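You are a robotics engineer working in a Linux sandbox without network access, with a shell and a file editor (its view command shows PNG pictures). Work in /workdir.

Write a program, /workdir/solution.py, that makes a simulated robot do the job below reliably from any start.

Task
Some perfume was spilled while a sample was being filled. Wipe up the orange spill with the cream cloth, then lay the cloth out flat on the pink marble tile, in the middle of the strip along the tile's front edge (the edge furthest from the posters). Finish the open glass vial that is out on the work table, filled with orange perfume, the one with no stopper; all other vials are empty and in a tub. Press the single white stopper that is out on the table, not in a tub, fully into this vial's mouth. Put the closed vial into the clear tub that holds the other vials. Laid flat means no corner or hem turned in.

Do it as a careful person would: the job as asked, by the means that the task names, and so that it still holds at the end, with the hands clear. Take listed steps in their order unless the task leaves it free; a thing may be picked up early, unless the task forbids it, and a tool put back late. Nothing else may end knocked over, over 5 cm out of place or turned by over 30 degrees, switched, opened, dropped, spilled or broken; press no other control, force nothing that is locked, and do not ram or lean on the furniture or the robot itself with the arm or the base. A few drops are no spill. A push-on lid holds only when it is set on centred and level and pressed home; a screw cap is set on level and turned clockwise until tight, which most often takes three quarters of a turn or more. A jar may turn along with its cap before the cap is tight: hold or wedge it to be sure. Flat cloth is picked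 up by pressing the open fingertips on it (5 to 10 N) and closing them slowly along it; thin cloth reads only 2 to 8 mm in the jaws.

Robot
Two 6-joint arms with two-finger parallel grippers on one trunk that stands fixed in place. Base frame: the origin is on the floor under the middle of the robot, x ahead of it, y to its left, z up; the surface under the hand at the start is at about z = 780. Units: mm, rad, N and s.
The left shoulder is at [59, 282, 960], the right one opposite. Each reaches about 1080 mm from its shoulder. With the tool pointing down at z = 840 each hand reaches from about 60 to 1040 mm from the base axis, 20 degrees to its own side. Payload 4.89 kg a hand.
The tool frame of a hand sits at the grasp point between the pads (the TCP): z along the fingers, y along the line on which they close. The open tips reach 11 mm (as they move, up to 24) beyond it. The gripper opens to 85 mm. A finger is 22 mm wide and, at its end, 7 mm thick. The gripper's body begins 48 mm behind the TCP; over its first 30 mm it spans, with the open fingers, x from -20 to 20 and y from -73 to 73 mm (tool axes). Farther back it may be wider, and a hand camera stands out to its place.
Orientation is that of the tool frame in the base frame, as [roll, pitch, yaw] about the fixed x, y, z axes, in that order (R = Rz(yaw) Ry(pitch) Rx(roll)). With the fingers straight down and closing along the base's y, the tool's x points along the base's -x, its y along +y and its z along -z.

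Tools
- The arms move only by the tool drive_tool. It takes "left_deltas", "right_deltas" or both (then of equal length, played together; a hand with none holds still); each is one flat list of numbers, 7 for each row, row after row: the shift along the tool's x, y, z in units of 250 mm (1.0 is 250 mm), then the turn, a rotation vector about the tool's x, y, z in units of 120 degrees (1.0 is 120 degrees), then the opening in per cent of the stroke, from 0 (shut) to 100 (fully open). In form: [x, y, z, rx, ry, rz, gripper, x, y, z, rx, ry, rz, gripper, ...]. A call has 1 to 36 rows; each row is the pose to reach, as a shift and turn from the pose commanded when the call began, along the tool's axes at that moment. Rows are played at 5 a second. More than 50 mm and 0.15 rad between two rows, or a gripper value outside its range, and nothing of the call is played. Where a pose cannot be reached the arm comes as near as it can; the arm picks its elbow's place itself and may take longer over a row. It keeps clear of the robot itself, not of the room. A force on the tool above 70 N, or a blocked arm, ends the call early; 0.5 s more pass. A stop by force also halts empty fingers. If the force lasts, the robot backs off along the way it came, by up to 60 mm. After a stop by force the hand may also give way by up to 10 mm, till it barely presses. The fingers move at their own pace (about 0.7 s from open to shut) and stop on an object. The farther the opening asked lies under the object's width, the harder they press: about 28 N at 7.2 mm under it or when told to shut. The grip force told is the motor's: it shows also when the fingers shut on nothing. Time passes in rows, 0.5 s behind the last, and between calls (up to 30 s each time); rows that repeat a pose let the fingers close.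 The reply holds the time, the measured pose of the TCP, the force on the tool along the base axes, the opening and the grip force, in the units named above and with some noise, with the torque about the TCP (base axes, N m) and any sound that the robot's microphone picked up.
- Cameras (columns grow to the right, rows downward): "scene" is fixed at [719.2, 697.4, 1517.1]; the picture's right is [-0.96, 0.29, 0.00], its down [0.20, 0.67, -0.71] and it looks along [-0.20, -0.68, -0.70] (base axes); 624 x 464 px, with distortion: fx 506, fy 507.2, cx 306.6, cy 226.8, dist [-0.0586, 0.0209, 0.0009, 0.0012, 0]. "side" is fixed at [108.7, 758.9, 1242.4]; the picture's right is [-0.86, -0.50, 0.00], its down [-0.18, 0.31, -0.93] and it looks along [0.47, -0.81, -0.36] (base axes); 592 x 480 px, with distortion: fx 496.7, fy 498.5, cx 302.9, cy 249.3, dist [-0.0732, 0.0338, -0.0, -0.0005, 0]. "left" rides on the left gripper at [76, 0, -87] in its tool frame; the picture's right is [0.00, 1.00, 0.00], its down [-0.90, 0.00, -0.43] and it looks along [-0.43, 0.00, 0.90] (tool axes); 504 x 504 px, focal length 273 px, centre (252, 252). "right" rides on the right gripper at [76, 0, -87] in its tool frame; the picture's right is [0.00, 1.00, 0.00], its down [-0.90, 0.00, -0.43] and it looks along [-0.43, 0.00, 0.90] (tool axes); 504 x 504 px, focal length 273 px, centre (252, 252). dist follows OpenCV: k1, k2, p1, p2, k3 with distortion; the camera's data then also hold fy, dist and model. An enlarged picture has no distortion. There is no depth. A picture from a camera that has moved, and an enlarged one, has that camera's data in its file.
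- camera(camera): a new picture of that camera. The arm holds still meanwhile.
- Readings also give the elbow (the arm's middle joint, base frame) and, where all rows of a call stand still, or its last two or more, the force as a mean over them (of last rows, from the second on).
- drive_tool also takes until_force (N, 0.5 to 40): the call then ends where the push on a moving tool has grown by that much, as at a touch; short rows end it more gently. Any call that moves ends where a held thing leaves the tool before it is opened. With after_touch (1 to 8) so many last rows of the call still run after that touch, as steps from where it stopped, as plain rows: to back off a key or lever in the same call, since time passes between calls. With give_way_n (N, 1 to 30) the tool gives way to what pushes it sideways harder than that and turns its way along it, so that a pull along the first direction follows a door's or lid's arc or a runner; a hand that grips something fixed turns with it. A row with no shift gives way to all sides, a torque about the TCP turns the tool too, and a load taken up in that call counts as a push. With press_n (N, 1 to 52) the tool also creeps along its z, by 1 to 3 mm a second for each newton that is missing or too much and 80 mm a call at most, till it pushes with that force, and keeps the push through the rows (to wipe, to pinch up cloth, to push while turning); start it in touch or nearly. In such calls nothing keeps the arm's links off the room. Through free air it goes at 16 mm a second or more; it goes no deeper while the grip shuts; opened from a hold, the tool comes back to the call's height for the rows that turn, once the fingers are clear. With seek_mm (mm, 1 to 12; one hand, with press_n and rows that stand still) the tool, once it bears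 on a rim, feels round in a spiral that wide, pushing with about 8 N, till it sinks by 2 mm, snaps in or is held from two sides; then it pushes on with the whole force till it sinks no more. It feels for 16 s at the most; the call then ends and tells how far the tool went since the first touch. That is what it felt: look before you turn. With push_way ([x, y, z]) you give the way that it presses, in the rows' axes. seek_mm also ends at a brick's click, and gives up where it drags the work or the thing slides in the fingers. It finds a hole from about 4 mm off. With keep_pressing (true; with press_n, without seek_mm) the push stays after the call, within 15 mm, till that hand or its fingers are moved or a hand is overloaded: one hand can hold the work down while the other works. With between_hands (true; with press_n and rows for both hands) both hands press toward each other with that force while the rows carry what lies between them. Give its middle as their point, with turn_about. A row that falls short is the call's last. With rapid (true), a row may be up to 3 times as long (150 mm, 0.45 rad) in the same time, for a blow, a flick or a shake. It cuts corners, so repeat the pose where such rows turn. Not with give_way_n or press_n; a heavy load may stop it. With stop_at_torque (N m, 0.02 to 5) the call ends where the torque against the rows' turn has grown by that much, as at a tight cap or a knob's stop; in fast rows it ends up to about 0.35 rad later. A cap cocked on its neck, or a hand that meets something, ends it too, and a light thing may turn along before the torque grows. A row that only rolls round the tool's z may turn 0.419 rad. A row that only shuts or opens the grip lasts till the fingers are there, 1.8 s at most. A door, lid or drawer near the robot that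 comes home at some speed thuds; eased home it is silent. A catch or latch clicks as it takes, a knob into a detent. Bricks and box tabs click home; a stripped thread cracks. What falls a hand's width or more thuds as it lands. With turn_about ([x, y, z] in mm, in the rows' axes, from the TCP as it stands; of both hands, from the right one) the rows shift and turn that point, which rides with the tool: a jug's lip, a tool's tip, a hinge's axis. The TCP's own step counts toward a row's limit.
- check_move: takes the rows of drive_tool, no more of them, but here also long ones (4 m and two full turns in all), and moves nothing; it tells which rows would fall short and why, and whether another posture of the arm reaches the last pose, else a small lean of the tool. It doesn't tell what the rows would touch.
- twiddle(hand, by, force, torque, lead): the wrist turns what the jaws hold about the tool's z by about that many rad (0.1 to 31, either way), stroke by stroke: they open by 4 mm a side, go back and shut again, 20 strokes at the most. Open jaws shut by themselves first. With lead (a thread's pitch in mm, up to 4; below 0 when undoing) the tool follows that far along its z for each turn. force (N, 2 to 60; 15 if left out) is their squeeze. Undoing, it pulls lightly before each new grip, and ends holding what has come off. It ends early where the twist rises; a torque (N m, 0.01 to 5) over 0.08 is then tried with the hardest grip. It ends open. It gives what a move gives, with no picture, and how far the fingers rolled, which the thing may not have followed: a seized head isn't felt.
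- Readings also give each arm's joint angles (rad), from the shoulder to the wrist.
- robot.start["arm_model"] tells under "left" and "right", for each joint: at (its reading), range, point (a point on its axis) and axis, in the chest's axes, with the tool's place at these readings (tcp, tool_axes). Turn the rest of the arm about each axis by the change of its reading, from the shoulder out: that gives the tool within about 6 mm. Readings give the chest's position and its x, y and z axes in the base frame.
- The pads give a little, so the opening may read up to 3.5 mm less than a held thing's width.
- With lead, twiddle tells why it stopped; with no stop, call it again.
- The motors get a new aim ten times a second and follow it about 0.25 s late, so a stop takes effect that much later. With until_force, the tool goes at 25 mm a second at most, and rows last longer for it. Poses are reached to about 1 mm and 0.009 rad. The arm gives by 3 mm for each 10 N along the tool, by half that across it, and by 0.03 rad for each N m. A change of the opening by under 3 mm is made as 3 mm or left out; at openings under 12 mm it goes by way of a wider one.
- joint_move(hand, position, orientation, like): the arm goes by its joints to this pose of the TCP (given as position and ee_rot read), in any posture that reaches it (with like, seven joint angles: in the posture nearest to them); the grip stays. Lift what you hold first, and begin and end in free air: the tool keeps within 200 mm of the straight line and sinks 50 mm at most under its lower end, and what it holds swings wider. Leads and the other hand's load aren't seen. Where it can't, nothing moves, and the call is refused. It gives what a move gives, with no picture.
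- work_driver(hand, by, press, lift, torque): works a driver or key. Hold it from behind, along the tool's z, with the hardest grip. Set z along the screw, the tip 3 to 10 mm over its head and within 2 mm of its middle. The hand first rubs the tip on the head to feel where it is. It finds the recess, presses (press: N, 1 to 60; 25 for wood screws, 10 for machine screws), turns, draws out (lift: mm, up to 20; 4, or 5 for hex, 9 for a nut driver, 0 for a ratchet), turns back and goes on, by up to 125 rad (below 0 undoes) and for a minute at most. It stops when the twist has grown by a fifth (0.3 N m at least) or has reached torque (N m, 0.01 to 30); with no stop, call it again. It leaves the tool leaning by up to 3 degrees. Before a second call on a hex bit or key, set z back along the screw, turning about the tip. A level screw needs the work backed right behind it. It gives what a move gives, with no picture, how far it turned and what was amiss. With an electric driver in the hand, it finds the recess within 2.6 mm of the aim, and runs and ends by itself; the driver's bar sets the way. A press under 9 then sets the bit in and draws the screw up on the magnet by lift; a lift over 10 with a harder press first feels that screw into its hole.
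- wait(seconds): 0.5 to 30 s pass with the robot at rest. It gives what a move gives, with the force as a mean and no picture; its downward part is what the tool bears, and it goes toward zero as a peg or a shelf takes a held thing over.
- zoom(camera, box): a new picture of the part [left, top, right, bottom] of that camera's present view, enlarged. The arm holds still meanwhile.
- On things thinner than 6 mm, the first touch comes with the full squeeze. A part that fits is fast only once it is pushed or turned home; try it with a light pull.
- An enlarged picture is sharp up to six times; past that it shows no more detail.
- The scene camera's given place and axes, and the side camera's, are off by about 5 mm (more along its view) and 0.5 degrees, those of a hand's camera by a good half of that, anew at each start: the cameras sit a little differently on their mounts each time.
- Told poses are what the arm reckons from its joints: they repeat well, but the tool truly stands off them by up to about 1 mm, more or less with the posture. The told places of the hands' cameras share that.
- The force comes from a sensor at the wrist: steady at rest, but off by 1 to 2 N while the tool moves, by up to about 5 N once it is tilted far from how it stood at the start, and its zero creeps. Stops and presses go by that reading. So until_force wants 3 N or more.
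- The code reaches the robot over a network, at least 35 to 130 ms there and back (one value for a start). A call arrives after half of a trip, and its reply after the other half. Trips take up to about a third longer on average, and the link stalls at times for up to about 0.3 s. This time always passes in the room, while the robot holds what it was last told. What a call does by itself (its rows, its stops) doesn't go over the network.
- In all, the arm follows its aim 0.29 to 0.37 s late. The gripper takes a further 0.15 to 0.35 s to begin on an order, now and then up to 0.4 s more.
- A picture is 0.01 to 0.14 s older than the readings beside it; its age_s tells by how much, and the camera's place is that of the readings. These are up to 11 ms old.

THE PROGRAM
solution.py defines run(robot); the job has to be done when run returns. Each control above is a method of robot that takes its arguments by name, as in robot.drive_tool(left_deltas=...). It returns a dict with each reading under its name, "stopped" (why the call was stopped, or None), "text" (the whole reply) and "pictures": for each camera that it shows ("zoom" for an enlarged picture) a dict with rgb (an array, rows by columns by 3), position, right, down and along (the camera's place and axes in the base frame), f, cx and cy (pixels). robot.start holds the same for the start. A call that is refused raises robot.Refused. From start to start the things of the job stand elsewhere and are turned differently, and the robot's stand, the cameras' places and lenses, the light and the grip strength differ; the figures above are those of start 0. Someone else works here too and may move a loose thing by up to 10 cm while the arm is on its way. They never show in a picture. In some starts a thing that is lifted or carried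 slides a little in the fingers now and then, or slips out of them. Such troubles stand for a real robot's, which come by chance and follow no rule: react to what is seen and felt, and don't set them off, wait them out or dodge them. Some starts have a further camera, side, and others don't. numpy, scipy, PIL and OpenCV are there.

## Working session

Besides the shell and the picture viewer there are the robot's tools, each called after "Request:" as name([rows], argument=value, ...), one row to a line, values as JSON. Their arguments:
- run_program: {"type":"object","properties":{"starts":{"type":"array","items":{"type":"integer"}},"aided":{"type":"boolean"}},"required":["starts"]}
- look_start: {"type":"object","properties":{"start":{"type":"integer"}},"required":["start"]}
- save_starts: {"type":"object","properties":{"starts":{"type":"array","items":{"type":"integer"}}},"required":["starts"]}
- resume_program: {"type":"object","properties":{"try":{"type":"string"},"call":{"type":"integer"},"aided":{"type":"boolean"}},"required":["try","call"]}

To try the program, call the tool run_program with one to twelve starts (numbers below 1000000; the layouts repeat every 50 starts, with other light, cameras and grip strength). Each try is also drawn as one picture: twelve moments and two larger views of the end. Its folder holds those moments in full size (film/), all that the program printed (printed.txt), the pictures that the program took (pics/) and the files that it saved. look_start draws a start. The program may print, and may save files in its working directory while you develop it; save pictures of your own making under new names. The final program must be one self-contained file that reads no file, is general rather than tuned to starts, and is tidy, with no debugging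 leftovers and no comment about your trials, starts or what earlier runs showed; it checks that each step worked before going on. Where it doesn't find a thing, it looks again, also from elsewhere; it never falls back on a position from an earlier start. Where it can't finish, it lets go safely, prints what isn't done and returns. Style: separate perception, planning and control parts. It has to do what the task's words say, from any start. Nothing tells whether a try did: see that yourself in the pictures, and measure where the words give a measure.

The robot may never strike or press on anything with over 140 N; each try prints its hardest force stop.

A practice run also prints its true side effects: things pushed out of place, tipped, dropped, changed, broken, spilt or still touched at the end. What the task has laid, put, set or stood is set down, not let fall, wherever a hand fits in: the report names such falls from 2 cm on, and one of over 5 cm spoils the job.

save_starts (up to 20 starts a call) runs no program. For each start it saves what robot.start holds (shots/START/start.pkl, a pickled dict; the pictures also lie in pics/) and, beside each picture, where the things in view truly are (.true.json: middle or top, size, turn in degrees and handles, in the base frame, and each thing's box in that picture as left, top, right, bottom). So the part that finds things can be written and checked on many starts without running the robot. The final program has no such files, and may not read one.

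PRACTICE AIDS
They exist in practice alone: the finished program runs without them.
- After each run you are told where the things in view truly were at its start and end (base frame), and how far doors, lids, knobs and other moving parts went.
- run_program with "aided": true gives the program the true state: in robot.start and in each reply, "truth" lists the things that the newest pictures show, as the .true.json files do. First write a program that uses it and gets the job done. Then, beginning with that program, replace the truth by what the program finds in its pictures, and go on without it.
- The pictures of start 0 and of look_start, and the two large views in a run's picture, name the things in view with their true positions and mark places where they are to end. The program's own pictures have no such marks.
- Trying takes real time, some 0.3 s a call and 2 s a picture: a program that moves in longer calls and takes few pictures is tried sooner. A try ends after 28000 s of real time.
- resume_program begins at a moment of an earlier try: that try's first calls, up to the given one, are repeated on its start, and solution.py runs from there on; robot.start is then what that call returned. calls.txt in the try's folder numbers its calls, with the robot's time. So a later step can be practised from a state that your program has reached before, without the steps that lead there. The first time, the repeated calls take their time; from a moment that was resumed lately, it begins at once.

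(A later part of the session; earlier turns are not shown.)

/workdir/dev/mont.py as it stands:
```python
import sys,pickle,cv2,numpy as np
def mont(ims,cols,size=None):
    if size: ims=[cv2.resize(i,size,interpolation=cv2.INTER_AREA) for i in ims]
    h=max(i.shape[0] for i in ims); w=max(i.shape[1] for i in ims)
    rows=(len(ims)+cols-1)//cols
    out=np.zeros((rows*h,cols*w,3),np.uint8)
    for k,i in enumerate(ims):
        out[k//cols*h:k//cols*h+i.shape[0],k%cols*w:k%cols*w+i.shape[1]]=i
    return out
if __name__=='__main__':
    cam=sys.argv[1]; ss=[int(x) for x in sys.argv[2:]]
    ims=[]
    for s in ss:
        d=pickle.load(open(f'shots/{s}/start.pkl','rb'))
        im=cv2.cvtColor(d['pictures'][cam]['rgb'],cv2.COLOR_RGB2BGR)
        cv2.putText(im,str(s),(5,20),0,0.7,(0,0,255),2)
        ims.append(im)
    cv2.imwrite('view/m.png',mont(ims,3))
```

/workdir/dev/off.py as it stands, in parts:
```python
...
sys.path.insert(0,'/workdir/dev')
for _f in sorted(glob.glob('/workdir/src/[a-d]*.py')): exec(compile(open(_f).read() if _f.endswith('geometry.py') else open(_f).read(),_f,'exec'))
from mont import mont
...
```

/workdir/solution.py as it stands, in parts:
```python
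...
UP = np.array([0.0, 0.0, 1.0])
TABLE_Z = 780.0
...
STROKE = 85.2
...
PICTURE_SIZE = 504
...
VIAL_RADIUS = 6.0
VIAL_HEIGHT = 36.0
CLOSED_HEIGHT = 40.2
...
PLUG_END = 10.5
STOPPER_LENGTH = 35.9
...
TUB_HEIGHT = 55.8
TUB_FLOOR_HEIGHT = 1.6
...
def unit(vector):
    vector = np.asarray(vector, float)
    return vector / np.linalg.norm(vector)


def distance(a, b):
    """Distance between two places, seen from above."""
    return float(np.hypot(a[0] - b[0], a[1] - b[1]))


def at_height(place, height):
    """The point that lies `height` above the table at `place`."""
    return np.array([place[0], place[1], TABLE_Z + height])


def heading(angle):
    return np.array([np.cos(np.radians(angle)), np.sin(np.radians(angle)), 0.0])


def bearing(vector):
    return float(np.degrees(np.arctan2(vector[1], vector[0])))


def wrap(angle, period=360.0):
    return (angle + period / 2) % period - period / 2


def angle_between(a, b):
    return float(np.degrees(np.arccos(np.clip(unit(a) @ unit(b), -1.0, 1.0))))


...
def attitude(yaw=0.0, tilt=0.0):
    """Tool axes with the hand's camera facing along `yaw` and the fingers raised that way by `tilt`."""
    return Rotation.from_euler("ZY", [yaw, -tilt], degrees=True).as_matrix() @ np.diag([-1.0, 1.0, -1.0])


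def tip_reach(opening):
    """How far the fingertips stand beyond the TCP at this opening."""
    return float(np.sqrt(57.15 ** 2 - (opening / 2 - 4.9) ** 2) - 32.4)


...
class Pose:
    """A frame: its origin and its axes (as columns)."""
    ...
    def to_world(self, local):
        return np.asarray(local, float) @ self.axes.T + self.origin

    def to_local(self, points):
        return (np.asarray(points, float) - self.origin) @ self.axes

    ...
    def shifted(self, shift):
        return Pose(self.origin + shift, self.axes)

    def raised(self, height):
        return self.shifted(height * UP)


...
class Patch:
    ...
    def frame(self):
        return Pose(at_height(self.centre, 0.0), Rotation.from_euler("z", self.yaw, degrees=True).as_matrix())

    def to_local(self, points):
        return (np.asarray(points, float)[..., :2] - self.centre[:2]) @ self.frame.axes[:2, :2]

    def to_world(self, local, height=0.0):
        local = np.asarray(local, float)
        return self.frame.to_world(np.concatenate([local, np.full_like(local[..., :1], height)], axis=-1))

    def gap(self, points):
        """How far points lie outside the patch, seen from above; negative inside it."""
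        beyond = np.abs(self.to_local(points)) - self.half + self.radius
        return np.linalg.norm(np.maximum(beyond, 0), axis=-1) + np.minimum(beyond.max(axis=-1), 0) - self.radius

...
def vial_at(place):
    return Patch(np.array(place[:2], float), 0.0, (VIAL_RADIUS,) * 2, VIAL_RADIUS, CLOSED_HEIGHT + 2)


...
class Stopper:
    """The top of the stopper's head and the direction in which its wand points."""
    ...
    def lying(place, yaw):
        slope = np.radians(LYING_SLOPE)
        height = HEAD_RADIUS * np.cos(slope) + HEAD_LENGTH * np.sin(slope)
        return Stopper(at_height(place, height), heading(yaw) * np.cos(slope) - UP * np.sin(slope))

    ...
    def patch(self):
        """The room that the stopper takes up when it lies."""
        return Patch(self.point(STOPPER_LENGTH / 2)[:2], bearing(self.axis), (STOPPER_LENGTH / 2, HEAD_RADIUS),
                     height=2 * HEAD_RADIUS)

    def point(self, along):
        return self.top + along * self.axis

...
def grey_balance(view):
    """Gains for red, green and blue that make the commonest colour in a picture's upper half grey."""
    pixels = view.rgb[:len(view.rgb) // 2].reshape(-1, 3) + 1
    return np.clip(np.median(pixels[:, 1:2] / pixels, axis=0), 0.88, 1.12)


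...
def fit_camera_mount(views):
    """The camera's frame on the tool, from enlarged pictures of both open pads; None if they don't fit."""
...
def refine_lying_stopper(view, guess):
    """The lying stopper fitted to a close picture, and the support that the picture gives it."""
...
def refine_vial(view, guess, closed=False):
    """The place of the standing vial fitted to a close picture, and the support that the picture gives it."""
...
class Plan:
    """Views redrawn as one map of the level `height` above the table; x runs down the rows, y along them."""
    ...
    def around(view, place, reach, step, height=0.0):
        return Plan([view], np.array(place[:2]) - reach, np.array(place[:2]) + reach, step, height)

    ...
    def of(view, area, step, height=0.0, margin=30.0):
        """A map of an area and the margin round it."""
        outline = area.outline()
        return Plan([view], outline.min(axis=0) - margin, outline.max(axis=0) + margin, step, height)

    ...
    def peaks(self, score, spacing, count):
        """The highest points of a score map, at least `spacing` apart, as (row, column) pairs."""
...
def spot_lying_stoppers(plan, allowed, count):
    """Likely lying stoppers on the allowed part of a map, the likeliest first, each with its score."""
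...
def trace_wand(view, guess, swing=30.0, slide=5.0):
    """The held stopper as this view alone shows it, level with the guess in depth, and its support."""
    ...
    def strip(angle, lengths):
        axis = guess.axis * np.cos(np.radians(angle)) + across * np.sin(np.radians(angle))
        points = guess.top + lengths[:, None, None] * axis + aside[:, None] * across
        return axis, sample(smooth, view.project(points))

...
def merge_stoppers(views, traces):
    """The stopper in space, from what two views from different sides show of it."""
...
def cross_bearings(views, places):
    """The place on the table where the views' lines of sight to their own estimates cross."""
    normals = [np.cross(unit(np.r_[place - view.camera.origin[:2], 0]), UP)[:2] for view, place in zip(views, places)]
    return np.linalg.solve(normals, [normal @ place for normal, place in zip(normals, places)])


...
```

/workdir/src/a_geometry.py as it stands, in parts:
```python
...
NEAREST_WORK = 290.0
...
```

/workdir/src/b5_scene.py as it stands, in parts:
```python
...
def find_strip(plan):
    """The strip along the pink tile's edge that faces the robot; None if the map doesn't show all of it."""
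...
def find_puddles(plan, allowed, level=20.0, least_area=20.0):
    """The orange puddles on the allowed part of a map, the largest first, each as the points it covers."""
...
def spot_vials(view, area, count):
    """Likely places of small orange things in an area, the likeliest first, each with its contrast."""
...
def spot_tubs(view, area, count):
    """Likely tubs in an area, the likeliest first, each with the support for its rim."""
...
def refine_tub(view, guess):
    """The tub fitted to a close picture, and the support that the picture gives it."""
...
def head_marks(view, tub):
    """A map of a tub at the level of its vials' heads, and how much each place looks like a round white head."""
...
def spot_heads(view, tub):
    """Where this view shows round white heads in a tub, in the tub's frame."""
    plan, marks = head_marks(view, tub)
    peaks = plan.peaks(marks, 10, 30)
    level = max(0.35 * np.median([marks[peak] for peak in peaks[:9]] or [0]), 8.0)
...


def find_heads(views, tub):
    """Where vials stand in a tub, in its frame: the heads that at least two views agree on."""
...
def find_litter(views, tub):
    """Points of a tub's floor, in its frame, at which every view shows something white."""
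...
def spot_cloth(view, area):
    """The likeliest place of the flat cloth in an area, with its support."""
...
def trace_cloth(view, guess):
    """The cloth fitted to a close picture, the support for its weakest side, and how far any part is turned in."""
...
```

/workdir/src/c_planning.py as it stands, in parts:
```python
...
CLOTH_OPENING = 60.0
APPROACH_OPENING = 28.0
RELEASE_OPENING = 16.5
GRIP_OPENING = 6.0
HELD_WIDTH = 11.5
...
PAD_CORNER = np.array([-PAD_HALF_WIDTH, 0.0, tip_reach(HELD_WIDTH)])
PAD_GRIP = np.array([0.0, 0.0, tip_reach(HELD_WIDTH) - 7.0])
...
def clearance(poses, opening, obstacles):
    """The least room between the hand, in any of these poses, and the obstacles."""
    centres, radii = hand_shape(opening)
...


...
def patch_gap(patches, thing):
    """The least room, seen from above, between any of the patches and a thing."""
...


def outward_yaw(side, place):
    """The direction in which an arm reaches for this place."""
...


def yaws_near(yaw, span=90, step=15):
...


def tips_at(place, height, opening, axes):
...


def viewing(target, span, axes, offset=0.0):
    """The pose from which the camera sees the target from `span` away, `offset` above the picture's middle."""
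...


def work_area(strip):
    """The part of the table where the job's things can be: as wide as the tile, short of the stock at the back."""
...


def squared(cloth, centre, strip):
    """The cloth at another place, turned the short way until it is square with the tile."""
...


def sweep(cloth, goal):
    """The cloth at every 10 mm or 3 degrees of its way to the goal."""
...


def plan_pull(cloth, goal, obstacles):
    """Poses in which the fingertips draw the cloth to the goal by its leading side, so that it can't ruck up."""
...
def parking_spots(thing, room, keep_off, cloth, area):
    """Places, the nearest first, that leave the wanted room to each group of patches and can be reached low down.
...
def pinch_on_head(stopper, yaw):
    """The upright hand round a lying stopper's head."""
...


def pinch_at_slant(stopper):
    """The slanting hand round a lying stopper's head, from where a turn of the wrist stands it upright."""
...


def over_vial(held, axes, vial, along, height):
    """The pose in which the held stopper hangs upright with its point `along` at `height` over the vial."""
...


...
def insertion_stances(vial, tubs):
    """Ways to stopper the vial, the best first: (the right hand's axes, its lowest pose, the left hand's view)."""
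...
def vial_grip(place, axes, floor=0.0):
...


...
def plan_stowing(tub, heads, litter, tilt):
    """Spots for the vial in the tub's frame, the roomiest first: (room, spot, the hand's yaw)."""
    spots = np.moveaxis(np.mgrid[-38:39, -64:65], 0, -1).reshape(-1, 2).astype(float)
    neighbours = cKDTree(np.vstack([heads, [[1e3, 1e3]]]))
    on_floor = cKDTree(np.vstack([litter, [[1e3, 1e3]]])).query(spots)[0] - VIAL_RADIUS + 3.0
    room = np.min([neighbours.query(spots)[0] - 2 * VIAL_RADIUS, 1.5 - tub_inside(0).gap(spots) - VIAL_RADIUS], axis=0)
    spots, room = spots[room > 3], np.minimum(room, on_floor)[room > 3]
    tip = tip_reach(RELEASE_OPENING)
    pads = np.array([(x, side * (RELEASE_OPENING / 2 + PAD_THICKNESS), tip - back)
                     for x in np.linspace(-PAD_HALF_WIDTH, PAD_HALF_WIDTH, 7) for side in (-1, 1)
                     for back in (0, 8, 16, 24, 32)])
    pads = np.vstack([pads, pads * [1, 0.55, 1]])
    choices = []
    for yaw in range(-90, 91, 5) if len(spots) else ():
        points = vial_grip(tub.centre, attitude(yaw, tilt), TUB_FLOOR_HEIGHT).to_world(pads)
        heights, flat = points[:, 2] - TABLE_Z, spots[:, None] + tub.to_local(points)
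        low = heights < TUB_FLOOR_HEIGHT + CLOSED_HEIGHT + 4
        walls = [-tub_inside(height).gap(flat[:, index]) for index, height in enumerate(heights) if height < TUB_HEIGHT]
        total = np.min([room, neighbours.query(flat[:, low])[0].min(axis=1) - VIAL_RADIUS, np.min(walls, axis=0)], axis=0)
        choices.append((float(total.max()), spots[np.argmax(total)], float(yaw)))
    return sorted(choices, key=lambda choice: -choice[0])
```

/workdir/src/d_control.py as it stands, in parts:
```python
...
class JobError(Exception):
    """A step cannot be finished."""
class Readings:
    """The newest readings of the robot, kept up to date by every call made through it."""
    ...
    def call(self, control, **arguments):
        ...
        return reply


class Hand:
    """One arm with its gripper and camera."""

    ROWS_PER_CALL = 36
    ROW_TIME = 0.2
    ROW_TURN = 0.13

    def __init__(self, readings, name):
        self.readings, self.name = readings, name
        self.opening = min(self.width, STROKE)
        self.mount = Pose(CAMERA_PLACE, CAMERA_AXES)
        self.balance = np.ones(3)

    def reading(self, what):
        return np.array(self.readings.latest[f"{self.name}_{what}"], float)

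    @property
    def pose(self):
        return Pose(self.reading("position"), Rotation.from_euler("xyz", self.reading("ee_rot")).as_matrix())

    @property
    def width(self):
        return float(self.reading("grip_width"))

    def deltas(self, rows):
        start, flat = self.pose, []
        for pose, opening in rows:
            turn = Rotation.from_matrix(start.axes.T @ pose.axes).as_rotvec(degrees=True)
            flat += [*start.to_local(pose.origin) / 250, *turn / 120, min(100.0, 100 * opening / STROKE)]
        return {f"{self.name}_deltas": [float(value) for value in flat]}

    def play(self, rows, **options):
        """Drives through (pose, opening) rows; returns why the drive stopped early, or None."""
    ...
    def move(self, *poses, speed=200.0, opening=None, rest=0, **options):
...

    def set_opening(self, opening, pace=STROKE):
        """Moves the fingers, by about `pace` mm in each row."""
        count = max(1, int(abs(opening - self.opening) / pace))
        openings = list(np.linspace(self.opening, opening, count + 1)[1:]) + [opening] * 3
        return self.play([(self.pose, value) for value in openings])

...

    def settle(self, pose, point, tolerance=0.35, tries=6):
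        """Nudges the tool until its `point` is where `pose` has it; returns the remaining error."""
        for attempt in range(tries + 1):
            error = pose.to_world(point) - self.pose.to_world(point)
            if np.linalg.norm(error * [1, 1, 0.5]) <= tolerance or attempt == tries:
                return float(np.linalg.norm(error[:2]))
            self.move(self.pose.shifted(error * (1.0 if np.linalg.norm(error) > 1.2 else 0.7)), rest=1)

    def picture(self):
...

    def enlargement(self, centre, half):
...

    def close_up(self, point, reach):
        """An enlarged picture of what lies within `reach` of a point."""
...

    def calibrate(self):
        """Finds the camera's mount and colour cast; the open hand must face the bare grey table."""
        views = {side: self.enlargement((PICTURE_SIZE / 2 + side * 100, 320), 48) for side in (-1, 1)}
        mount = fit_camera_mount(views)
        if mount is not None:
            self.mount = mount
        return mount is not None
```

View /workdir/view/m.jpg

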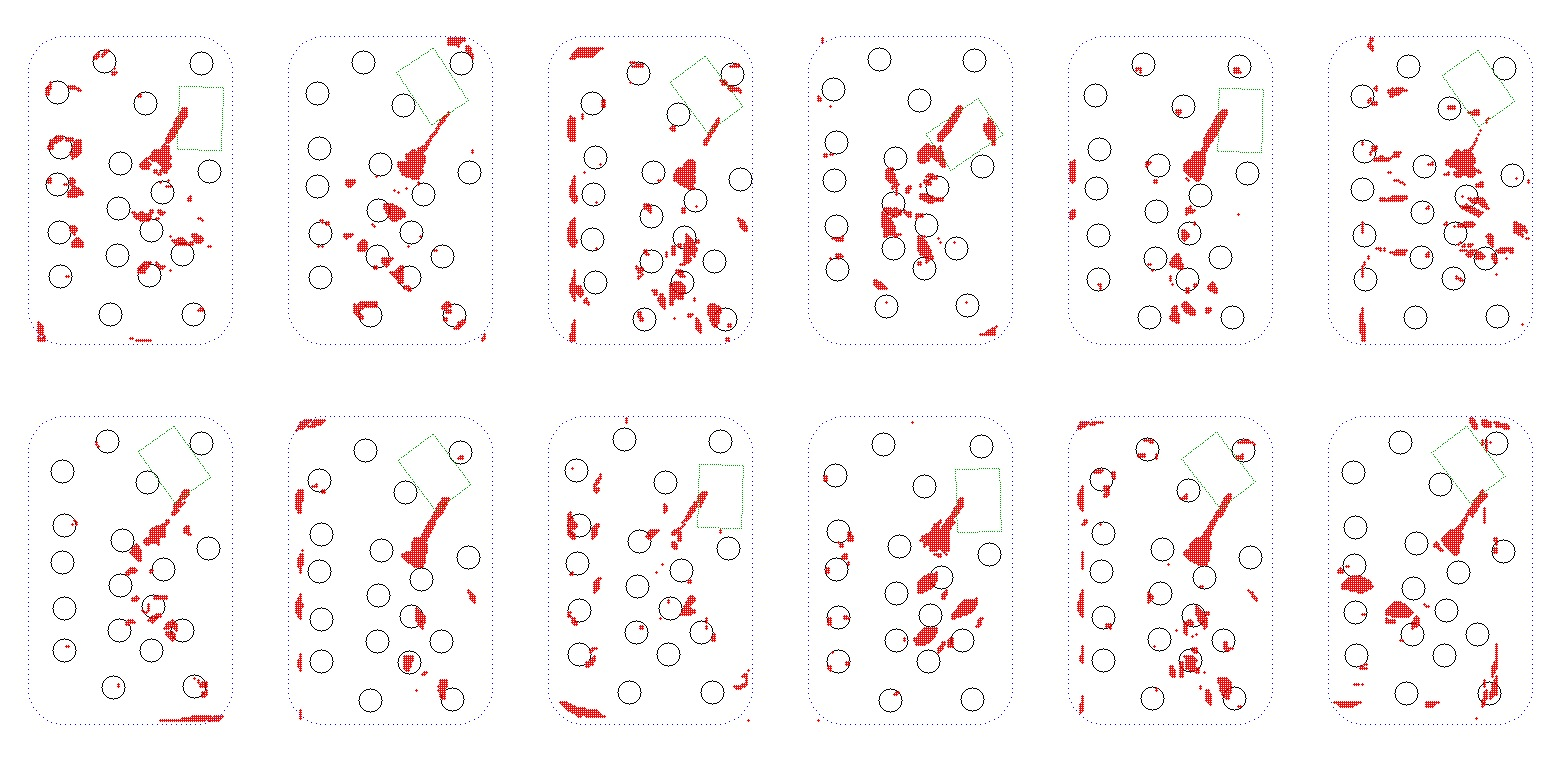

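```bash
cd /workdir && python3 - <<'EOF'
p='/workdir/src/c_planning.py'; s=open(p).read()
s=s.replace("pads = np.vstack([pads, pads * [1, 0.55, 1]])","pads = np.vstack([pads * [1, share, 1] for share in (1.0, 0.68, 0.36)])")
s=s.replace("query(spots)[0] - VIAL_RADIUS + 3.0","query(spots)[0] - VIAL_RADIUS + 2.0")
s=s.replace("spots, room = spots[room > 3], np.minimum(room, on_floor)[room > 3]","room = np.minimum(room, np.maximum(on_floor, 0.5))\n    best = np.argsort(-room)[:900]\n    spots, room = spots[best], room[best]")
s=s.replace(" if len(spots) else ():",":")
open(p,'w').write(s)

p='/workdir/src/d_control.py'; s=open(p).read()
s=s.replace('''        self.balance = np.ones(3)

''','''        self.balance = np.ones(3)
        self.taken_at = None

''')
s=s.replace('''    ROW_TURN = 0.13
''','''    ROW_TURN = 0.13
    CRUISE_HEIGHT = 140.0
''')
s=s.replace('''    def deltas(self, rows):''','''    @property
    def holding(self):
        return self.opening == GRIP_OPENING and 9.0 < self.width < 13.5

    def deltas(self, rows):''')
old=s[s.index('    def set_opening'):s.index('    def settle')]
new='''    def go(self, *poses, **options):
        """Moves through the poses and makes sure that the last one was reached, with what the hand holds."""
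        held = self.holding
        stopped = self.move(*poses, **options)
        if held and not self.holding:
            raise JobError(f"what the {self.name} hand held slipped out")
        if stopped or np.linalg.norm(self.pose.origin - poses[-1].origin) > 5:
            raise JobError(f"the {self.name} hand was held up ({stopped or 'out of reach'})")

    def way_to(self, goal, height=CRUISE_HEIGHT):
        """Poses that lead to the goal without crossing the table lower than `height`."""
        level = max(TABLE_Z + height, min(self.pose.origin[2], goal.origin[2]))
        return [pose.raised(max(level - pose.origin[2], 0)) for pose in (self.pose, goal)] + [goal]

    def travel(self, goal, height=CRUISE_HEIGHT, rest=1, **options):
        self.go(*self.way_to(goal, height), rest=rest, **options)

    def reaches(self, *poses):
        """Whether the arm can go through these poses from where it is."""
        rows = [(pose, self.opening) for pose in self.way_to(poses[0]) + list(poses[1:])]
        try:
            return "fall short" not in self.readings.robot.check_move(**self.deltas(rows))["text"]
        except self.readings.robot.Refused:
            return False

    def set_opening(self, opening, pace=STROKE):
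        """Moves the fingers, by about `pace` mm in each row."""
        count = max(1, int(abs(opening - self.opening) / pace))
        openings = list(np.linspace(self.opening, opening, count + 1)[1:]) + [opening] * 3
        return self.play([(self.pose, value) for value in openings])

    def grasp(self, what):
        self.set_opening(GRIP_OPENING, pace=4)
        if not self.holding:
            raise JobError(f"the fingers missed the {what}")
        self.taken_at = self.pose

    def release(self, opening=APPROACH_OPENING):
        self.set_opening(opening, pace=4)
        self.taken_at = None

    def touch(self, depth, force=3.5, speed=8.0):
        """Goes straight down by up to `depth`; tells whether the tool met something."""
        return self.move(self.pose.raised(-depth), speed=speed, until_force=force) is not None

    def press(self, force, rows):
        """Pushes along the fingers with this force for so many rows; returns the whole reply."""
        return self.readings.call("drive_tool", **self.deltas([(self.pose, self.opening)] * rows), press_n=force)["text"]

'''
s=s.replace(old,new)
old=s[s.index('    def calibrate'):]
new='''    def calibrate(self):
        """Finds the camera's mount and colour cast; the open hand must face the bare grey table."""
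        views = {side: self.enlargement((PICTURE_SIZE / 2 + side * 100, 320), 48) for side in (-1, 1)}
        mount = fit_camera_mount(views)
        if mount is not None:
            self.mount, self.balance = mount, grey_balance(self.picture())
        return mount is not None


class Arms:
    """Both hands. One works at a time, unless both are known to be clear of each other."""

    def __init__(self, robot):
        readings = Readings(robot)
        self.left, self.right = Hand(readings, "left"), Hand(readings, "right")

    def __iter__(self):
        return iter((self.left, self.right))

    def park(self, hand):
        spot = Pose(np.array([380.0, 540.0 if hand is self.left else -540.0, TABLE_Z + 300]), attitude())
        if np.linalg.norm(hand.pose.origin - spot.origin) > 10:
            hand.go(hand.pose.raised(max(TABLE_Z + Hand.CRUISE_HEIGHT - hand.pose.origin[2], 0)), speed=100)
            hand.travel(spot, opening=STROKE, rest=0, speed=240)

    def use(self, hand):
        """Gets the other hand out of this one's way."""
        self.park(self.right if hand is self.left else self.left)
        return hand

    def nearer(self, place):
        return self.use(self.left if place[1] > -60 else self.right)

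    def let_go(self):
        """Sets down whatever the hands hold, where it is if they are low and else where it was taken, and rises."""
        for hand in self:
            if hand.holding and hand.taken_at is not None:
                if hand.pose.origin[2] > hand.taken_at.origin[2] + 12:
                    self.use(hand).move(*hand.way_to(hand.taken_at.raised(6)), speed=100)
                hand.touch(hand.pose.origin[2] - hand.taken_at.origin[2] + 1)
            if hand.opening == GRIP_OPENING:
                hand.release(RELEASE_OPENING)
            hand.move(hand.pose.raised(max(TABLE_Z + Hand.CRUISE_HEIGHT - hand.pose.origin[2], 0)), speed=60)


'''
s=s.replace(old,new); open(p,'w').write(s)
EOF
cat > src/e_lookout.py <<'EOF'
class Lookout:
    """Moves the hands' cameras about to find the job's things, and remembers where they were last seen."""

    # Where the hands survey the table from: (distances ahead, left hand's y, right hand's y, height).
    STATIONS = (((430, 650, 850), 160, -150, 290), ((380, 560, 760), 250, -60, 250), ((500, 700, 880), 70, -240, 320))

    def __init__(self, arms):
        self.arms = arms
        self.surveys = 0
        self.views, self.tubs = [], []
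        self.strip = self.area = self.cloth = self.vial = self.stopper = self.tub = None

    def calibrate(self):
        for hand, side in ((self.arms.right, -80), (self.arms.left, 40)):
            self.arms.use(hand)
            for x, y in ((430, side), (400, side - 70), (460, side - 140), (380, side + 50)):
                hand.travel(Pose(at_height((x, y), 150), attitude(0, -10)), opening=STROKE, rest=2)
                if hand.calibrate():
                    break
            else:
                raise JobError(f"the {hand.name} camera could not be calibrated")

    def survey(self, anew=False):
        """Takes pictures of the whole table; `anew` takes them from other places than last time."""
        self.surveys += anew
        ahead, left_y, right_y, height = self.STATIONS[self.surveys % len(self.STATIONS)]
        self.views = []
        for hand, y in ((self.arms.left, left_y), (self.arms.right, right_y)):
            self.arms.use(hand)
            for x in ahead if hand.pose.origin[0] < 600 else ahead[::-1]:
                hand.travel(Pose(at_height((x, y), height), attitude(0, (x - 650) / 22)), opening=STROKE, speed=240)
                self.views.append(hand.picture())
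        if self.strip is None:
            self.strip = find_strip(Plan(self.views, (NEAREST_WORK, -600), (1100, 600), 1.5))
        if self.strip is not None:
            self.area = work_area(self.strip)
            sightings = [seen for view in self.views for seen in spot_tubs(view, self.area, 2)]
            self.tubs = distinct([seen for seen in sightings if seen[1] > 0.36], lambda tub: tub.centre, 100)

    def find_tile(self):
        for attempt in range(len(self.STATIONS)):
            self.survey(anew=attempt > 0)
            if self.strip is not None:
                return
        raise JobError("the pink tile was not found")

    def seek(self, name, last_seen, spot, confirm):
        """Looks closely where a thing was last seen, then at likely places, then surveys again from elsewhere."""
        if last_seen is not None:
            found = confirm(last_seen)
            if found is not None:
                return found
            self.survey()
        for attempt in range(len(self.STATIONS)):
            if attempt:
                self.survey(anew=True)
            for guess in spot():
                found = confirm(guess)
                if found is not None:
                    return found
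        raise JobError(f"the {name} was not found")

    def look_at(self, hand, target, span, reach, tilts, turn=0.0):
        """A close picture of what lies within `reach` of the target, from the first tilt that the arm can take."""
        for tilt in tilts:
            pose = viewing(target, span, attitude(outward_yaw(hand.name, target) / 2 + turn, tilt), span / 5)
            if hand.reaches(pose):
                hand.travel(pose, opening=STROKE, speed=240)
                return hand.close_up(target, reach)
        return None

    def outside_tubs(self, points, margin):
        return np.all([tub.gap(points) > margin for tub in self.tubs] + [self.area.gap(points) < 0], axis=0)

    def find_cloth(self):
        def spot():
            return distinct([spot_cloth(view, self.area) for view in self.views], lambda cloth: cloth.centre, 30)[:2]

        def confirm(guess):
            view = self.look_at(self.arms.use(self.arms.right), at_height(guess.centre, 0), 280, 115, (-10, 5, 20))
            cloth, support, turned_in = trace_cloth(view, guess) if view else (None, 0, 0)
            return (cloth, turned_in) if support > 0.4 else None

        self.cloth, turned_in = self.seek("cloth", self.cloth, spot, confirm)
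        return turned_in

    def puddles(self, plan):
        allowed = self.outside_tubs(plan.points, 25) & (self.area.gap(plan.points) < -4)
        for thing, margin in ((self.cloth, 6), (vial_at(self.vial), 22)):
            allowed &= thing.gap(plan.points) > margin
        return find_puddles(plan, allowed)

    def find_spill(self):
        def spot():
            outline = self.area.outline()
            return [puddle for puddle in self.puddles(Plan(self.views, outline.min(axis=0), outline.max(axis=0), 1.5))
                    if len(puddle) > 80][:1]

        return self.seek("spill", None, spot, lambda puddle: next(iter(self.puddles_near(puddle)), None))

    def puddles_near(self, puddle):
        middle = puddle.mean(axis=0)
        view = self.look_at(self.arms.use(self.arms.right), middle, 300, 130, (0, 15, -15))
        if view is None:
            raise JobError("the spill's place cannot be seen from close by")
        return self.puddles(Plan.around(view, middle, 125, 1.0))

    def find_vial(self, closed=False):
        """Finds the standing vial with the perfume; returns the close picture of it."""
        def spot():
            sightings = [seen for view in self.views for seen in spot_vials(view, self.area, 3) if seen[1] > 6]
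            return distinct(sightings, lambda place: place, 15)[:4]

        def confirm(guess):
            view = self.look_at(self.arms.nearer(guess), at_height(guess, 18), 250, 40, (10, 25, -5))
            place, support = refine_vial(view, guess, closed) if view else (None, 0)
            return (place, view) if support > 0.38 else None

        self.vial, view = self.seek("vial with the perfume", self.vial, spot, confirm)
        return view

    def find_stopper(self):
        def spot():
            plans = [Plan.of(view, self.area, 1.2, height=3.5) for view in self.views]
            sightings = [seen for plan in plans
                         for seen in spot_lying_stoppers(plan, self.outside_tubs(plan.points, 10), 3)]
            return distinct(sightings, lambda stopper: stopper.patch.centre, 20)[:6]

        def confirm(guess):
            middle = at_height(guess.patch.centre, 3.5)
            view = self.look_at(self.arms.use(self.arms.right), middle, 240, 38, (-12, 0, 15))
            if view is None:
                return None
            plan = Plan.around(view, middle, 36, 0.6, height=3.5)
            for stopper, contrast in spot_lying_stoppers(plan, self.outside_tubs(plan.points, 0), 1):
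                stopper, support = refine_lying_stopper(view, stopper)
                if support > 0.42 and contrast > 1.5:
                    return stopper
            return None

        self.stopper = self.seek("loose stopper", self.stopper, spot, confirm)

    def find_tub(self):
        """Finds the tub in which vials stand; returns their heads and what lies on its floor, in its frame."""
        def spot():
            return sorted(self.tubs, key=lambda tub: -max(head_score(view, tub) for view in self.views))

        def confirm(guess):
            hand, target = self.arms.nearer(guess.centre), at_height(guess.centre, 45)
            views, fits = [], []
            for turn, tilts in ((0, (-5, 8, 20, 32)), (-45, (15, 28, 40)), (45, (15, 28, 40))):
                view = self.look_at(hand, target, 260, 118, tilts, turn)
                if view is not None:
                    views.append(view)
                    fits.append(refine_tub(view, guess))
                    guess, support = max(fits, key=lambda fit: fit[1])
                    if support < 0.35:
                        return None
            if len(views) < 2:
                return None
            heads = find_heads(views, guess)
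            if len(heads) < max(5, len(spot_heads(views[-1], guess)) - 3):
                return None
            return guess, heads, find_litter(views, guess)

        self.tub, heads, litter = self.seek("tub with the vials", self.tub, spot, confirm)
        self.tubs = [self.tub] + [tub for tub in self.tubs if distance(tub.centre, self.tub.centre) > 100]
        return heads, litter


EOF
cat >> src/b5_scene.py <<'EOF'
def head_score(view, tub):
    """How strongly a view shows standing vials' heads in a tub."""
    plan, marks = head_marks(view, tub)
    return sum(marks[peak] for peak in plan.peaks(marks, 10, 12))


def distinct(sightings, place_of, spacing):
    """From (thing, score) pairs: the things, the best first, without those that repeat a better one."""
    things = []
    for thing, _ in sorted(sightings, key=lambda sighting: -sighting[1]):
        if all(distance(place_of(thing), place_of(other)) > spacing for other in things):
            things.append(thing)
    return things


EOF
cat > src/f_job.py <<'EOF'
# ======================================================================================
# The job
# ======================================================================================

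class Job:
    """The steps of the job. Each looks afresh at what it needs, so that it can simply be tried again."""

    def __init__(self, robot):
        self.arms = Arms(robot)
        self.scene = Lookout(self.arms)
        self.spill = None
        self.stopper_set = self.vial_closed = False

    def attempt(self, step, tries):
        for remaining in reversed(range(tries)):
            try:
                return step()
            except JobError:
                self.arms.let_go()
                if not remaining:
                    raise

    def look_round(self):
        self.scene.calibrate()
        self.scene.find_tile()
        self.scene.find_vial()
        self.scene.find_stopper()

    # Making room

    def carry_low(self, hand, goal):
        """Takes what the hand holds to the goal just above the table, and sets it down."""
        hand.go(hand.pose.raised(5), speed=20)
        hand.go(goal.raised(5), speed=50, rest=1)
        hand.touch(6)
        hand.release()
        hand.go(hand.pose.raised(50), speed=80)

    def grip_vial(self, hand, pose_at, closed):
        """Checks from just above that the vial still stands there, and grips it in the pose `pose_at(place)`."""
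        scene, hover = self.scene, (CLOSED_HEIGHT + 10)
        pose = pose_at(scene.vial)
        lift = hover - pose.to_world([[x, 0, tip_reach(APPROACH_OPENING)] for x in (-11, 11)])[:, 2].min() + TABLE_Z
        hand.travel(pose.raised(lift), opening=APPROACH_OPENING)
        place, support = refine_vial(hand.close_up(at_height(scene.vial, 20), 26), scene.vial, closed)
        if support < 0.35:
            raise JobError("the vial no longer stands where it was seen")
        scene.vial, pose = place, pose_at(place)
        hand.settle(pose.raised(lift), PAD_GRIP, 0.5)
        hand.go(pose, speed=25, until_force=5, rest=1)
        hand.settle(pose, PAD_GRIP, 0.5, tries=2)
        hand.grasp("vial")

    def move_vial(self, room):
        scene = self.scene
        scene.find_vial()
        others = scene.tubs + [scene.stopper.patch]
        room = room + [(scene.tubs, 80), ([scene.stopper.patch], 100), ([scene.cloth], 40)]
        spot = next(parking_spots(vial_at(scene.vial), room, others, scene.cloth, scene.area), None)
        if spot is None:
            raise JobError("there is no room to move the vial to")
        hand = self.arms.nearer(scene.vial)
        for yaw in yaws_near(wrap(bearing(spot - scene.vial) + 90, 180.0)):
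            poses = [tips_at(place, 11, HELD_WIDTH, attitude(yaw)) for place in np.linspace(scene.vial, spot, 12)]
            if clearance(poses, APPROACH_OPENING, others) > 5 and hand.reaches(poses[0], poses[-1]):
                break
        else:
            raise JobError("the hand has no room round the vial")
        self.grip_vial(hand, lambda place: tips_at(place, 11, HELD_WIDTH, attitude(yaw)), closed=False)
        self.carry_low(hand, poses[-1])
        scene.vial = spot
        scene.find_vial()

    def grip_stopper(self, pose_of):
        """Checks from just above that the stopper still lies there, and grips it in the pose `pose_of(stopper)`."""
        scene, hand = self.scene, self.arms.use(self.arms.right)
        hand.travel(pose_of(scene.stopper).raised(18), opening=APPROACH_OPENING)
        stopper, support = refine_lying_stopper(hand.close_up(scene.stopper.point(16), 26), scene.stopper)
        if support < 0.4:
            raise JobError("the stopper no longer lies where it was seen")
        scene.stopper, pose = stopper, pose_of(stopper)
        hand.go(pose.raised(4), speed=25, until_force=5, rest=1)
        hand.settle(pose.raised(4), PAD_CORNER)
        hand.touch(7)
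        hand.grasp("stopper")
        return stopper.to_local(hand.pose)

    def move_stopper(self, room):
        """Lays the stopper where it has room, with its wand toward the robot."""
        scene, hand = self.scene, self.arms.right
        scene.find_stopper()
        others = scene.tubs + [vial_at(scene.vial)]
        room = room + [(scene.tubs, 90), ([vial_at(scene.vial)], 100), ([scene.cloth], 40)]
        spot = next(parking_spots(scene.stopper.patch, room, others, scene.cloth, scene.area), None)
        if spot is None:
            raise JobError("there is no room to move the stopper to")
        yaw = wrap(bearing(scene.stopper.axis), 180.0)
        turn = wrap(180 - bearing(scene.stopper.axis))
        turn = float(np.clip(yaw + turn, -100, 100)) - yaw
        laid_yaw = bearing(scene.stopper.axis) + turn
        laid = Stopper.lying(at_height(spot, 0) - heading(laid_yaw) * STOPPER_LENGTH / 2, laid_yaw)
        if clearance([pinch_on_head(scene.stopper, yaw)], APPROACH_OPENING, others) < 1:
            raise JobError("the hand has no room round the stopper")
        self.grip_stopper(lambda stopper: pinch_on_head(stopper, yaw + wrap(bearing(stopper.axis) - yaw, 180.0)))
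        self.carry_low(hand, pinch_on_head(laid, yaw + turn))
        scene.stopper = laid
        scene.find_stopper()

    def clear_way(self, *stops):
        """Moves the vial and the stopper off the way that the cloth will take through these stops."""
        scene = self.scene
        route = (scene.cloth,) + stops
        way = [step for start, end in zip(route, route[1:]) for step in sweep(start, end)[::2] + [end]]
        if any(patch_gap(way, tub) < -8 for tub in scene.tubs):
            raise JobError("a tub stands in the cloth's way")
        if patch_gap(way[1:], vial_at(scene.vial)) < 15:
            self.move_vial([(way, 40)])
        if patch_gap(way[1:], scene.stopper.patch) < 8:
            self.move_stopper([(way, 45)])

    # The cloth

    def draw_cloth(self, goal):
        """Draws the flat cloth over the table to the goal, pressing it down with the open fingertips."""
        scene, hand = self.scene, self.arms.use(self.arms.right)
        poses = plan_pull(scene.cloth, goal, scene.tubs + [vial_at(scene.vial)])
        if poses is None:
            raise JobError("the hand has no room over the cloth")
        hand.travel(poses[0].raised(45), opening=CLOTH_OPENING)
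        cloth, support, _ = trace_cloth(hand.picture(), scene.cloth)
        if support < 0.3 or distance(cloth.centre, scene.cloth.centre) > 8:
            raise JobError("the cloth no longer lies where it was seen")
        hand.go(poses[0].raised(12), speed=80)
        if not hand.touch(16, speed=15):
            raise JobError("the fingertips did not meet the cloth")
        hand.press(8, 3)
        sunk = hand.pose.origin[2] - poses[0].origin[2]
        stopped = hand.play([(pose.raised(sunk), CLOTH_OPENING) for pose in poses[1:] + poses[-1:]], press_n=8)
        hand.go(hand.pose.raised(30), speed=60)
        scene.cloth = goal
        if stopped:
            raise JobError(f"the cloth was held up ({stopped})")
        scene.find_cloth()

    def wipe(self):
        scene = self.scene
        scene.find_cloth()
        if self.spill is None:
            self.spill = scene.find_spill()
        puddles = [self.spill]
        for _ in range(4):
            middle = (puddles[0].min(axis=0) + puddles[0].max(axis=0))[:2] / 2
            over = squared(scene.cloth, middle + 8 * unit(middle - scene.cloth.centre), scene.strip)
            self.clear_way(over, squared(over, scene.strip.centre, scene.strip))
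            self.draw_cloth(over)
            self.draw_cloth(squared(scene.cloth, scene.strip.centre, scene.strip))
            puddles = scene.puddles_near(self.spill)
            if not puddles:
                return
        raise JobError("some perfume is still on the table")

    def lay_cloth(self):
        scene = self.scene
        for _ in range(4):
            turned_in = scene.find_cloth()
            goal = squared(scene.cloth, scene.strip.centre, scene.strip)
            if distance(scene.cloth.centre, goal.centre) < 4 and abs(scene.cloth.yaw - goal.yaw) < 3:
                if turned_in > 9:
                    raise JobError("a part of the cloth is turned in")
                return
            self.clear_way(goal)
            self.draw_cloth(goal)
        raise JobError("the cloth does not come to lie in the middle of the strip")

    # The stopper

    def stance_for_stopper(self):
        left, right = self.arms
        for axes, low, watch in insertion_stances(self.scene.vial, self.scene.tubs)[:8]:
            if right.reaches(low.raised(40), low) and left.reaches(watch):
                return axes, watch
        return None

    def take_stopper(self):
        scene, hand = self.scene, self.arms.use(self.arms.right)
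        for _ in range(3):
            scene.find_stopper()
            pose = pinch_at_slant(scene.stopper)
            facing = abs(wrap(bearing(scene.stopper.axis) + 180)) < 105
            if facing and clearance([pose], APPROACH_OPENING, scene.tubs + [vial_at(scene.vial)]) > 6 \
                    and hand.reaches(pose):
                return self.grip_stopper(pinch_at_slant)
            self.move_stopper([])
        raise JobError("the stopper cannot be reached")

    def measure_over_vial(self, held):
        """With both cameras: where the vial stands and how the stopper sits in the right hand."""
        scene, right = self.scene, self.arms.right
        views = [hand.close_up(at_height(scene.vial, 42), 48) for hand in (right, self.arms.left)]
        places, supports = zip(*(refine_vial(view, scene.vial) for view in views))
        if min(supports) < 0.3:
            raise JobError("the vial no longer stands where it was seen")
        scene.vial = cross_bearings(views, places)
        for view, place in zip(views, places):
            view.camera = view.camera.shifted(np.r_[scene.vial - place, 0])
        traces, supports = zip(*(trace_wand(view, held.to_world(right.pose)) for view in views))
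        if min(supports) < 0.3:
            raise JobError("the stopper's wand was not seen in the fingers")
        return merge_stoppers(views, traces).to_local(right.pose)

    def set_stopper(self):
        """Stands the stopper in the vial's mouth."""
        scene, (left, right) = self.scene, self.arms
        scene.find_vial()
        stance = self.stance_for_stopper()
        if stance is None:
            self.move_vial([([vial_at(scene.vial)], 40)])
            raise JobError("the hands have no room round the vial")
        axes, watch = stance
        held = self.take_stopper()
        right.go(right.pose.raised(30), speed=50)
        right.travel(over_vial(held, axes, scene.vial, STOPPER_LENGTH, VIAL_HEIGHT + 14), height=120, speed=120)
        left.travel(watch)
        for attempt in range(5):
            held = self.measure_over_vial(held)
            hanging = held.to_world(right.pose)
            if attempt and distance(hanging.point(STOPPER_LENGTH), scene.vial) < 1.2 \
                    and angle_between(hanging.axis, -UP) < 3:
                break
            right.go(over_vial(held, axes, scene.vial, STOPPER_LENGTH, VIAL_HEIGHT + 13), speed=40, rest=1)
        else:
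            raise JobError("the stopper could not be lined up with the vial")
        poised = over_vial(held, axes, scene.vial, PLUG_END, VIAL_HEIGHT + 1.5)
        right.go(poised.raised(STOPPER_LENGTH - PLUG_END + 3), poised, speed=25, until_force=4, rest=1)
        right.settle(poised, held.point(PLUG_END), 0.25)
        right.move(poised.raised(-5), speed=5, until_force=3, rest=1)
        right.release(24)
        self.stopper_set, scene.stopper = True, None
        right.go(right.pose.shifted(-40 * right.pose.axes[:, 2] + 20 * UP), speed=50)
        self.arms.park(left)

    def press_stopper(self):
        """Presses the stopper home with the shut fingertips."""
        scene = self.scene
        scene.find_vial(closed=True)
        hand = self.arms.nearer(scene.vial)
        for yaw in yaws_near(outward_yaw(hand.name, scene.vial)):
            pose = tips_at(scene.vial, CLOSED_HEIGHT, 0.0, attitude(yaw))
            if clearance([pose], APPROACH_OPENING, scene.tubs) > 4 and hand.reaches(pose):
                break
        else:
            raise JobError("the hand has no room over the vial")
        hand.travel(pose.raised(22), opening=APPROACH_OPENING)
        scene.vial, support = refine_vial(hand.close_up(at_height(scene.vial, 20), 26), scene.vial, True)
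        if support < 0.35:
            raise JobError("the vial no longer stands where it was seen")
        hand.set_opening(0.0)
        tips, pose = np.array([0.0, 0.0, tip_reach(0.0)]), tips_at(scene.vial, CLOSED_HEIGHT, 0.0, attitude(yaw))
        hand.go(pose.raised(8), speed=25, until_force=4, rest=1)
        hand.settle(pose.raised(8), tips)
        if not hand.touch(10.5, speed=4):
            self.stopper_set = False
            raise JobError("there is no stopper in the vial")
        snapped = any("snap" in hand.press(force, 6) for force in (10, 18, 24, 30))
        hand.press(18, 4)
        hand.go(pose.raised(3), speed=15)
        hand.touch(6, speed=3)
        height = hand.pose.to_world(tips)[2] - TABLE_Z
        hand.go(pose.raised(25), speed=40)
        if not snapped and height > CLOSED_HEIGHT + 0.2:
            raise JobError("the stopper does not go fully in")

    def close_vial(self):
        if not self.stopper_set:
            self.set_stopper()
        self.press_stopper()
        self.vial_closed = True

    # The tub

    def stow_vial(self):
        scene = self.scene
        if not self.vial_closed:
            raise JobError("the vial is still open")
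        heads, litter = scene.find_tub()
        scene.find_vial(closed=True)
        hand = self.arms.nearer(scene.tub.centre)
        room, spot, axes, tilt = self.choose_spot(hand, heads, litter)
        for yaw in yaws_near(outward_yaw(hand.name, scene.vial)):
            pose = vial_grip(scene.vial, attitude(yaw, tilt))
            if clearance([pose], APPROACH_OPENING, scene.tubs) > 4 and hand.reaches(pose):
                break
        else:
            raise JobError("the hand has no room round the vial")
        self.grip_vial(hand, lambda place: vial_grip(place, attitude(yaw, tilt)), closed=True)
        lift = TUB_HEIGHT + 7
        goal = vial_grip(scene.tub.to_world(spot), axes, TUB_FLOOR_HEIGHT)
        hand.go(hand.pose.raised(lift + TUB_FLOOR_HEIGHT), speed=60)
        hand.go(goal.raised(lift), speed=100, rest=1)
        tub, support = refine_tub(hand.picture(), scene.tub)
        if support < 0.3 or distance(tub.to_world(spot), scene.tub.to_world(spot)) > 4:
            raise JobError("the tub no longer stands where it was seen")
        hand.go(goal.raised(lift - 15), speed=40, rest=1)
        hand.settle(goal.raised(lift - 15), PAD_GRIP)
        hand.go(goal.raised(14), speed=25, until_force=4, rest=1)
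        hand.settle(goal.raised(14), PAD_GRIP, 0.5, tries=2)
        hand.move(goal.raised(-4), speed=8, until_force=3.5)
        hand.release(RELEASE_OPENING)
        hand.go(hand.pose.raised(20), speed=20)
        hand.go(hand.pose.raised(50), speed=80)
        scene.vial = scene.tub.to_world(spot)[:2]

    def choose_spot(self, hand, heads, litter):
        tub = self.scene.tub
        for tilt in (0, 12, 24, 34):
            choices = plan_stowing(tub, heads, litter, tilt)
            for room, spot, yaw in choices[:12]:
                goal = vial_grip(tub.to_world(spot), attitude(yaw, tilt), TUB_FLOOR_HEIGHT)
                if room > max(choices[0][0] - 1.0, 0.0) and hand.reaches(goal.raised(TUB_HEIGHT + 10), goal):
                    return room, spot, goal.axes, tilt
        raise JobError("the hand cannot reach a free spot in the tub")


def run(robot):
    job = Job(robot)
    steps = (("wipe up the spill", job.wipe), ("lay the cloth flat on the tile", job.lay_cloth),
             ("close the vial", job.close_vial), ("put the vial into the tub", job.stow_vial))
    try:
        job.attempt(job.look_round, 2)
    except JobError as error:
        print(f"Nothing is done: {error}.")
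        return
    for name, step in steps:
        try:
            job.attempt(step, 5)
        except JobError as error:
            print(f"Not done: {name} ({error}).")
    for hand in job.arms:
        job.arms.park(hand)
EOF
cat > dev/log.py <<'EOF'


import pickle, time as _time, traceback, functools
np.set_printoptions(precision=2, suppress=True)
_n = [0]; _rd = [None]; _log = open('log.txt', 'w')
def _fmt(x):
    if isinstance(x, Patch): return f'P({x.centre[0]:.1f},{x.centre[1]:.1f},{x.yaw:.1f})'
    if isinstance(x, Stopper): return f'S({x.top},{x.axis})'
    if isinstance(x, Pose): return f'T({x.origin})'
    if isinstance(x, View): return f'V{getattr(x,"n",0)}'
    if isinstance(x, np.ndarray): return str(x) if x.size < 7 else f'[{len(x)}]'
    if isinstance(x, (float, np.floating)): return f'{x:.2f}'
    if isinstance(x, (list, tuple)): return '(' + ' '.join(_fmt(y) for y in x[:6]) + ')'
    return str(x)[:100]
def note(*a):
    t = _rd[0].latest['time'] if _rd[0] else 0
    _log.write(f'{t:6.1f} ' + ' '.join(x if isinstance(x, str) else _fmt(x) for x in a) + '\n'); _log.flush()
def _keep(view):
    _n[0] += 1; view.n = _n[0]
    d = dict(view.__dict__); d['rgb'] = np.clip(view.rgb, 0, 255).astype(np.uint8); d['camera'] = (view.camera.origin, view.camera.axes)
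    pickle.dump(d, open(f'v{_n[0]:03d}.pkl', 'wb')); return view
for _m in ('picture', 'enlargement'):
    setattr(Hand, _m, (lambda f: lambda *a, **k: _keep(f(*a, **k)))(getattr(Hand, _m)))
def _wrap(f, name, args=True):
    def g(*a, **k):
        r = f(*a, **k); note('   ', name, _fmt([x for x in a if isinstance(x, View)]) if args else '', '->', r); return r
    return g
for _f in 'refine_vial refine_lying_stopper trace_cloth refine_tub trace_wand merge_stoppers find_strip find_puddles find_heads distinct grey_balance'.split():
    globals()[_f] = _wrap(globals()[_f], _f)
def _step(f, name):
    def g(self, *a, **k):
        note('>', name)
        try: r = f(self, *a, **k)
        except JobError as e: note('!!', name, str(e)); raise
        if r is not None: note('<', name, r)
        return r
    return g
for _f in [n for n in vars(Job) if not n.startswith('_') and n != 'attempt' and callable(vars(Job)[n])]: setattr(Job, _f, _step(getattr(Job, _f), _f))
for _f in ('survey',): setattr(Lookout, _f, _step(getattr(Lookout, _f), _f))
_call = Readings.call
def _call2(self, control, **k):
    _rd[0] = self; r = _call(self, control, **k)
    heard = [l for l in r['text'].split('\n') if l.startswith('heard')]
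    if r['stopped'] or heard:
        h = 'left' if 'left_deltas' in k else 'right'
        note('    *', str(r['stopped'])[:110], ' '.join(heard), h, np.array(r[h + '_position']), np.array(r[h + '_force']), 'w', r[h + '_grip_width'])
    return r
Readings.call = _call2
_grasp = Hand.grasp
def _grasp2(self, what):
    try: _grasp(self, what)
    finally: note('    grasp', what, self.width, float(self.reading('grip_force')), self.pose)
Hand.grasp = _grasp2
_run = run
def run(robot):
    t = _time.process_time()
    try: _run(robot)
    except Exception: note(traceback.format_exc()); raise
    note('end, cpu', _time.process_time() - t)
EOF
cat > dev/make.sh <<'EOF'
cd /workdir; cat src/*.py "$@" > solution.py; python3 -m py_compile solution.py; python3 -m pyflakes solution.py 2>/dev/null | head; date
EOF
sed -i 's#src/\[a-d\]\*.py#src/*.py#' dev/off.py; bash dev/make.sh dev/log.py
```

```text
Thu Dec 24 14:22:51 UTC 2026
```

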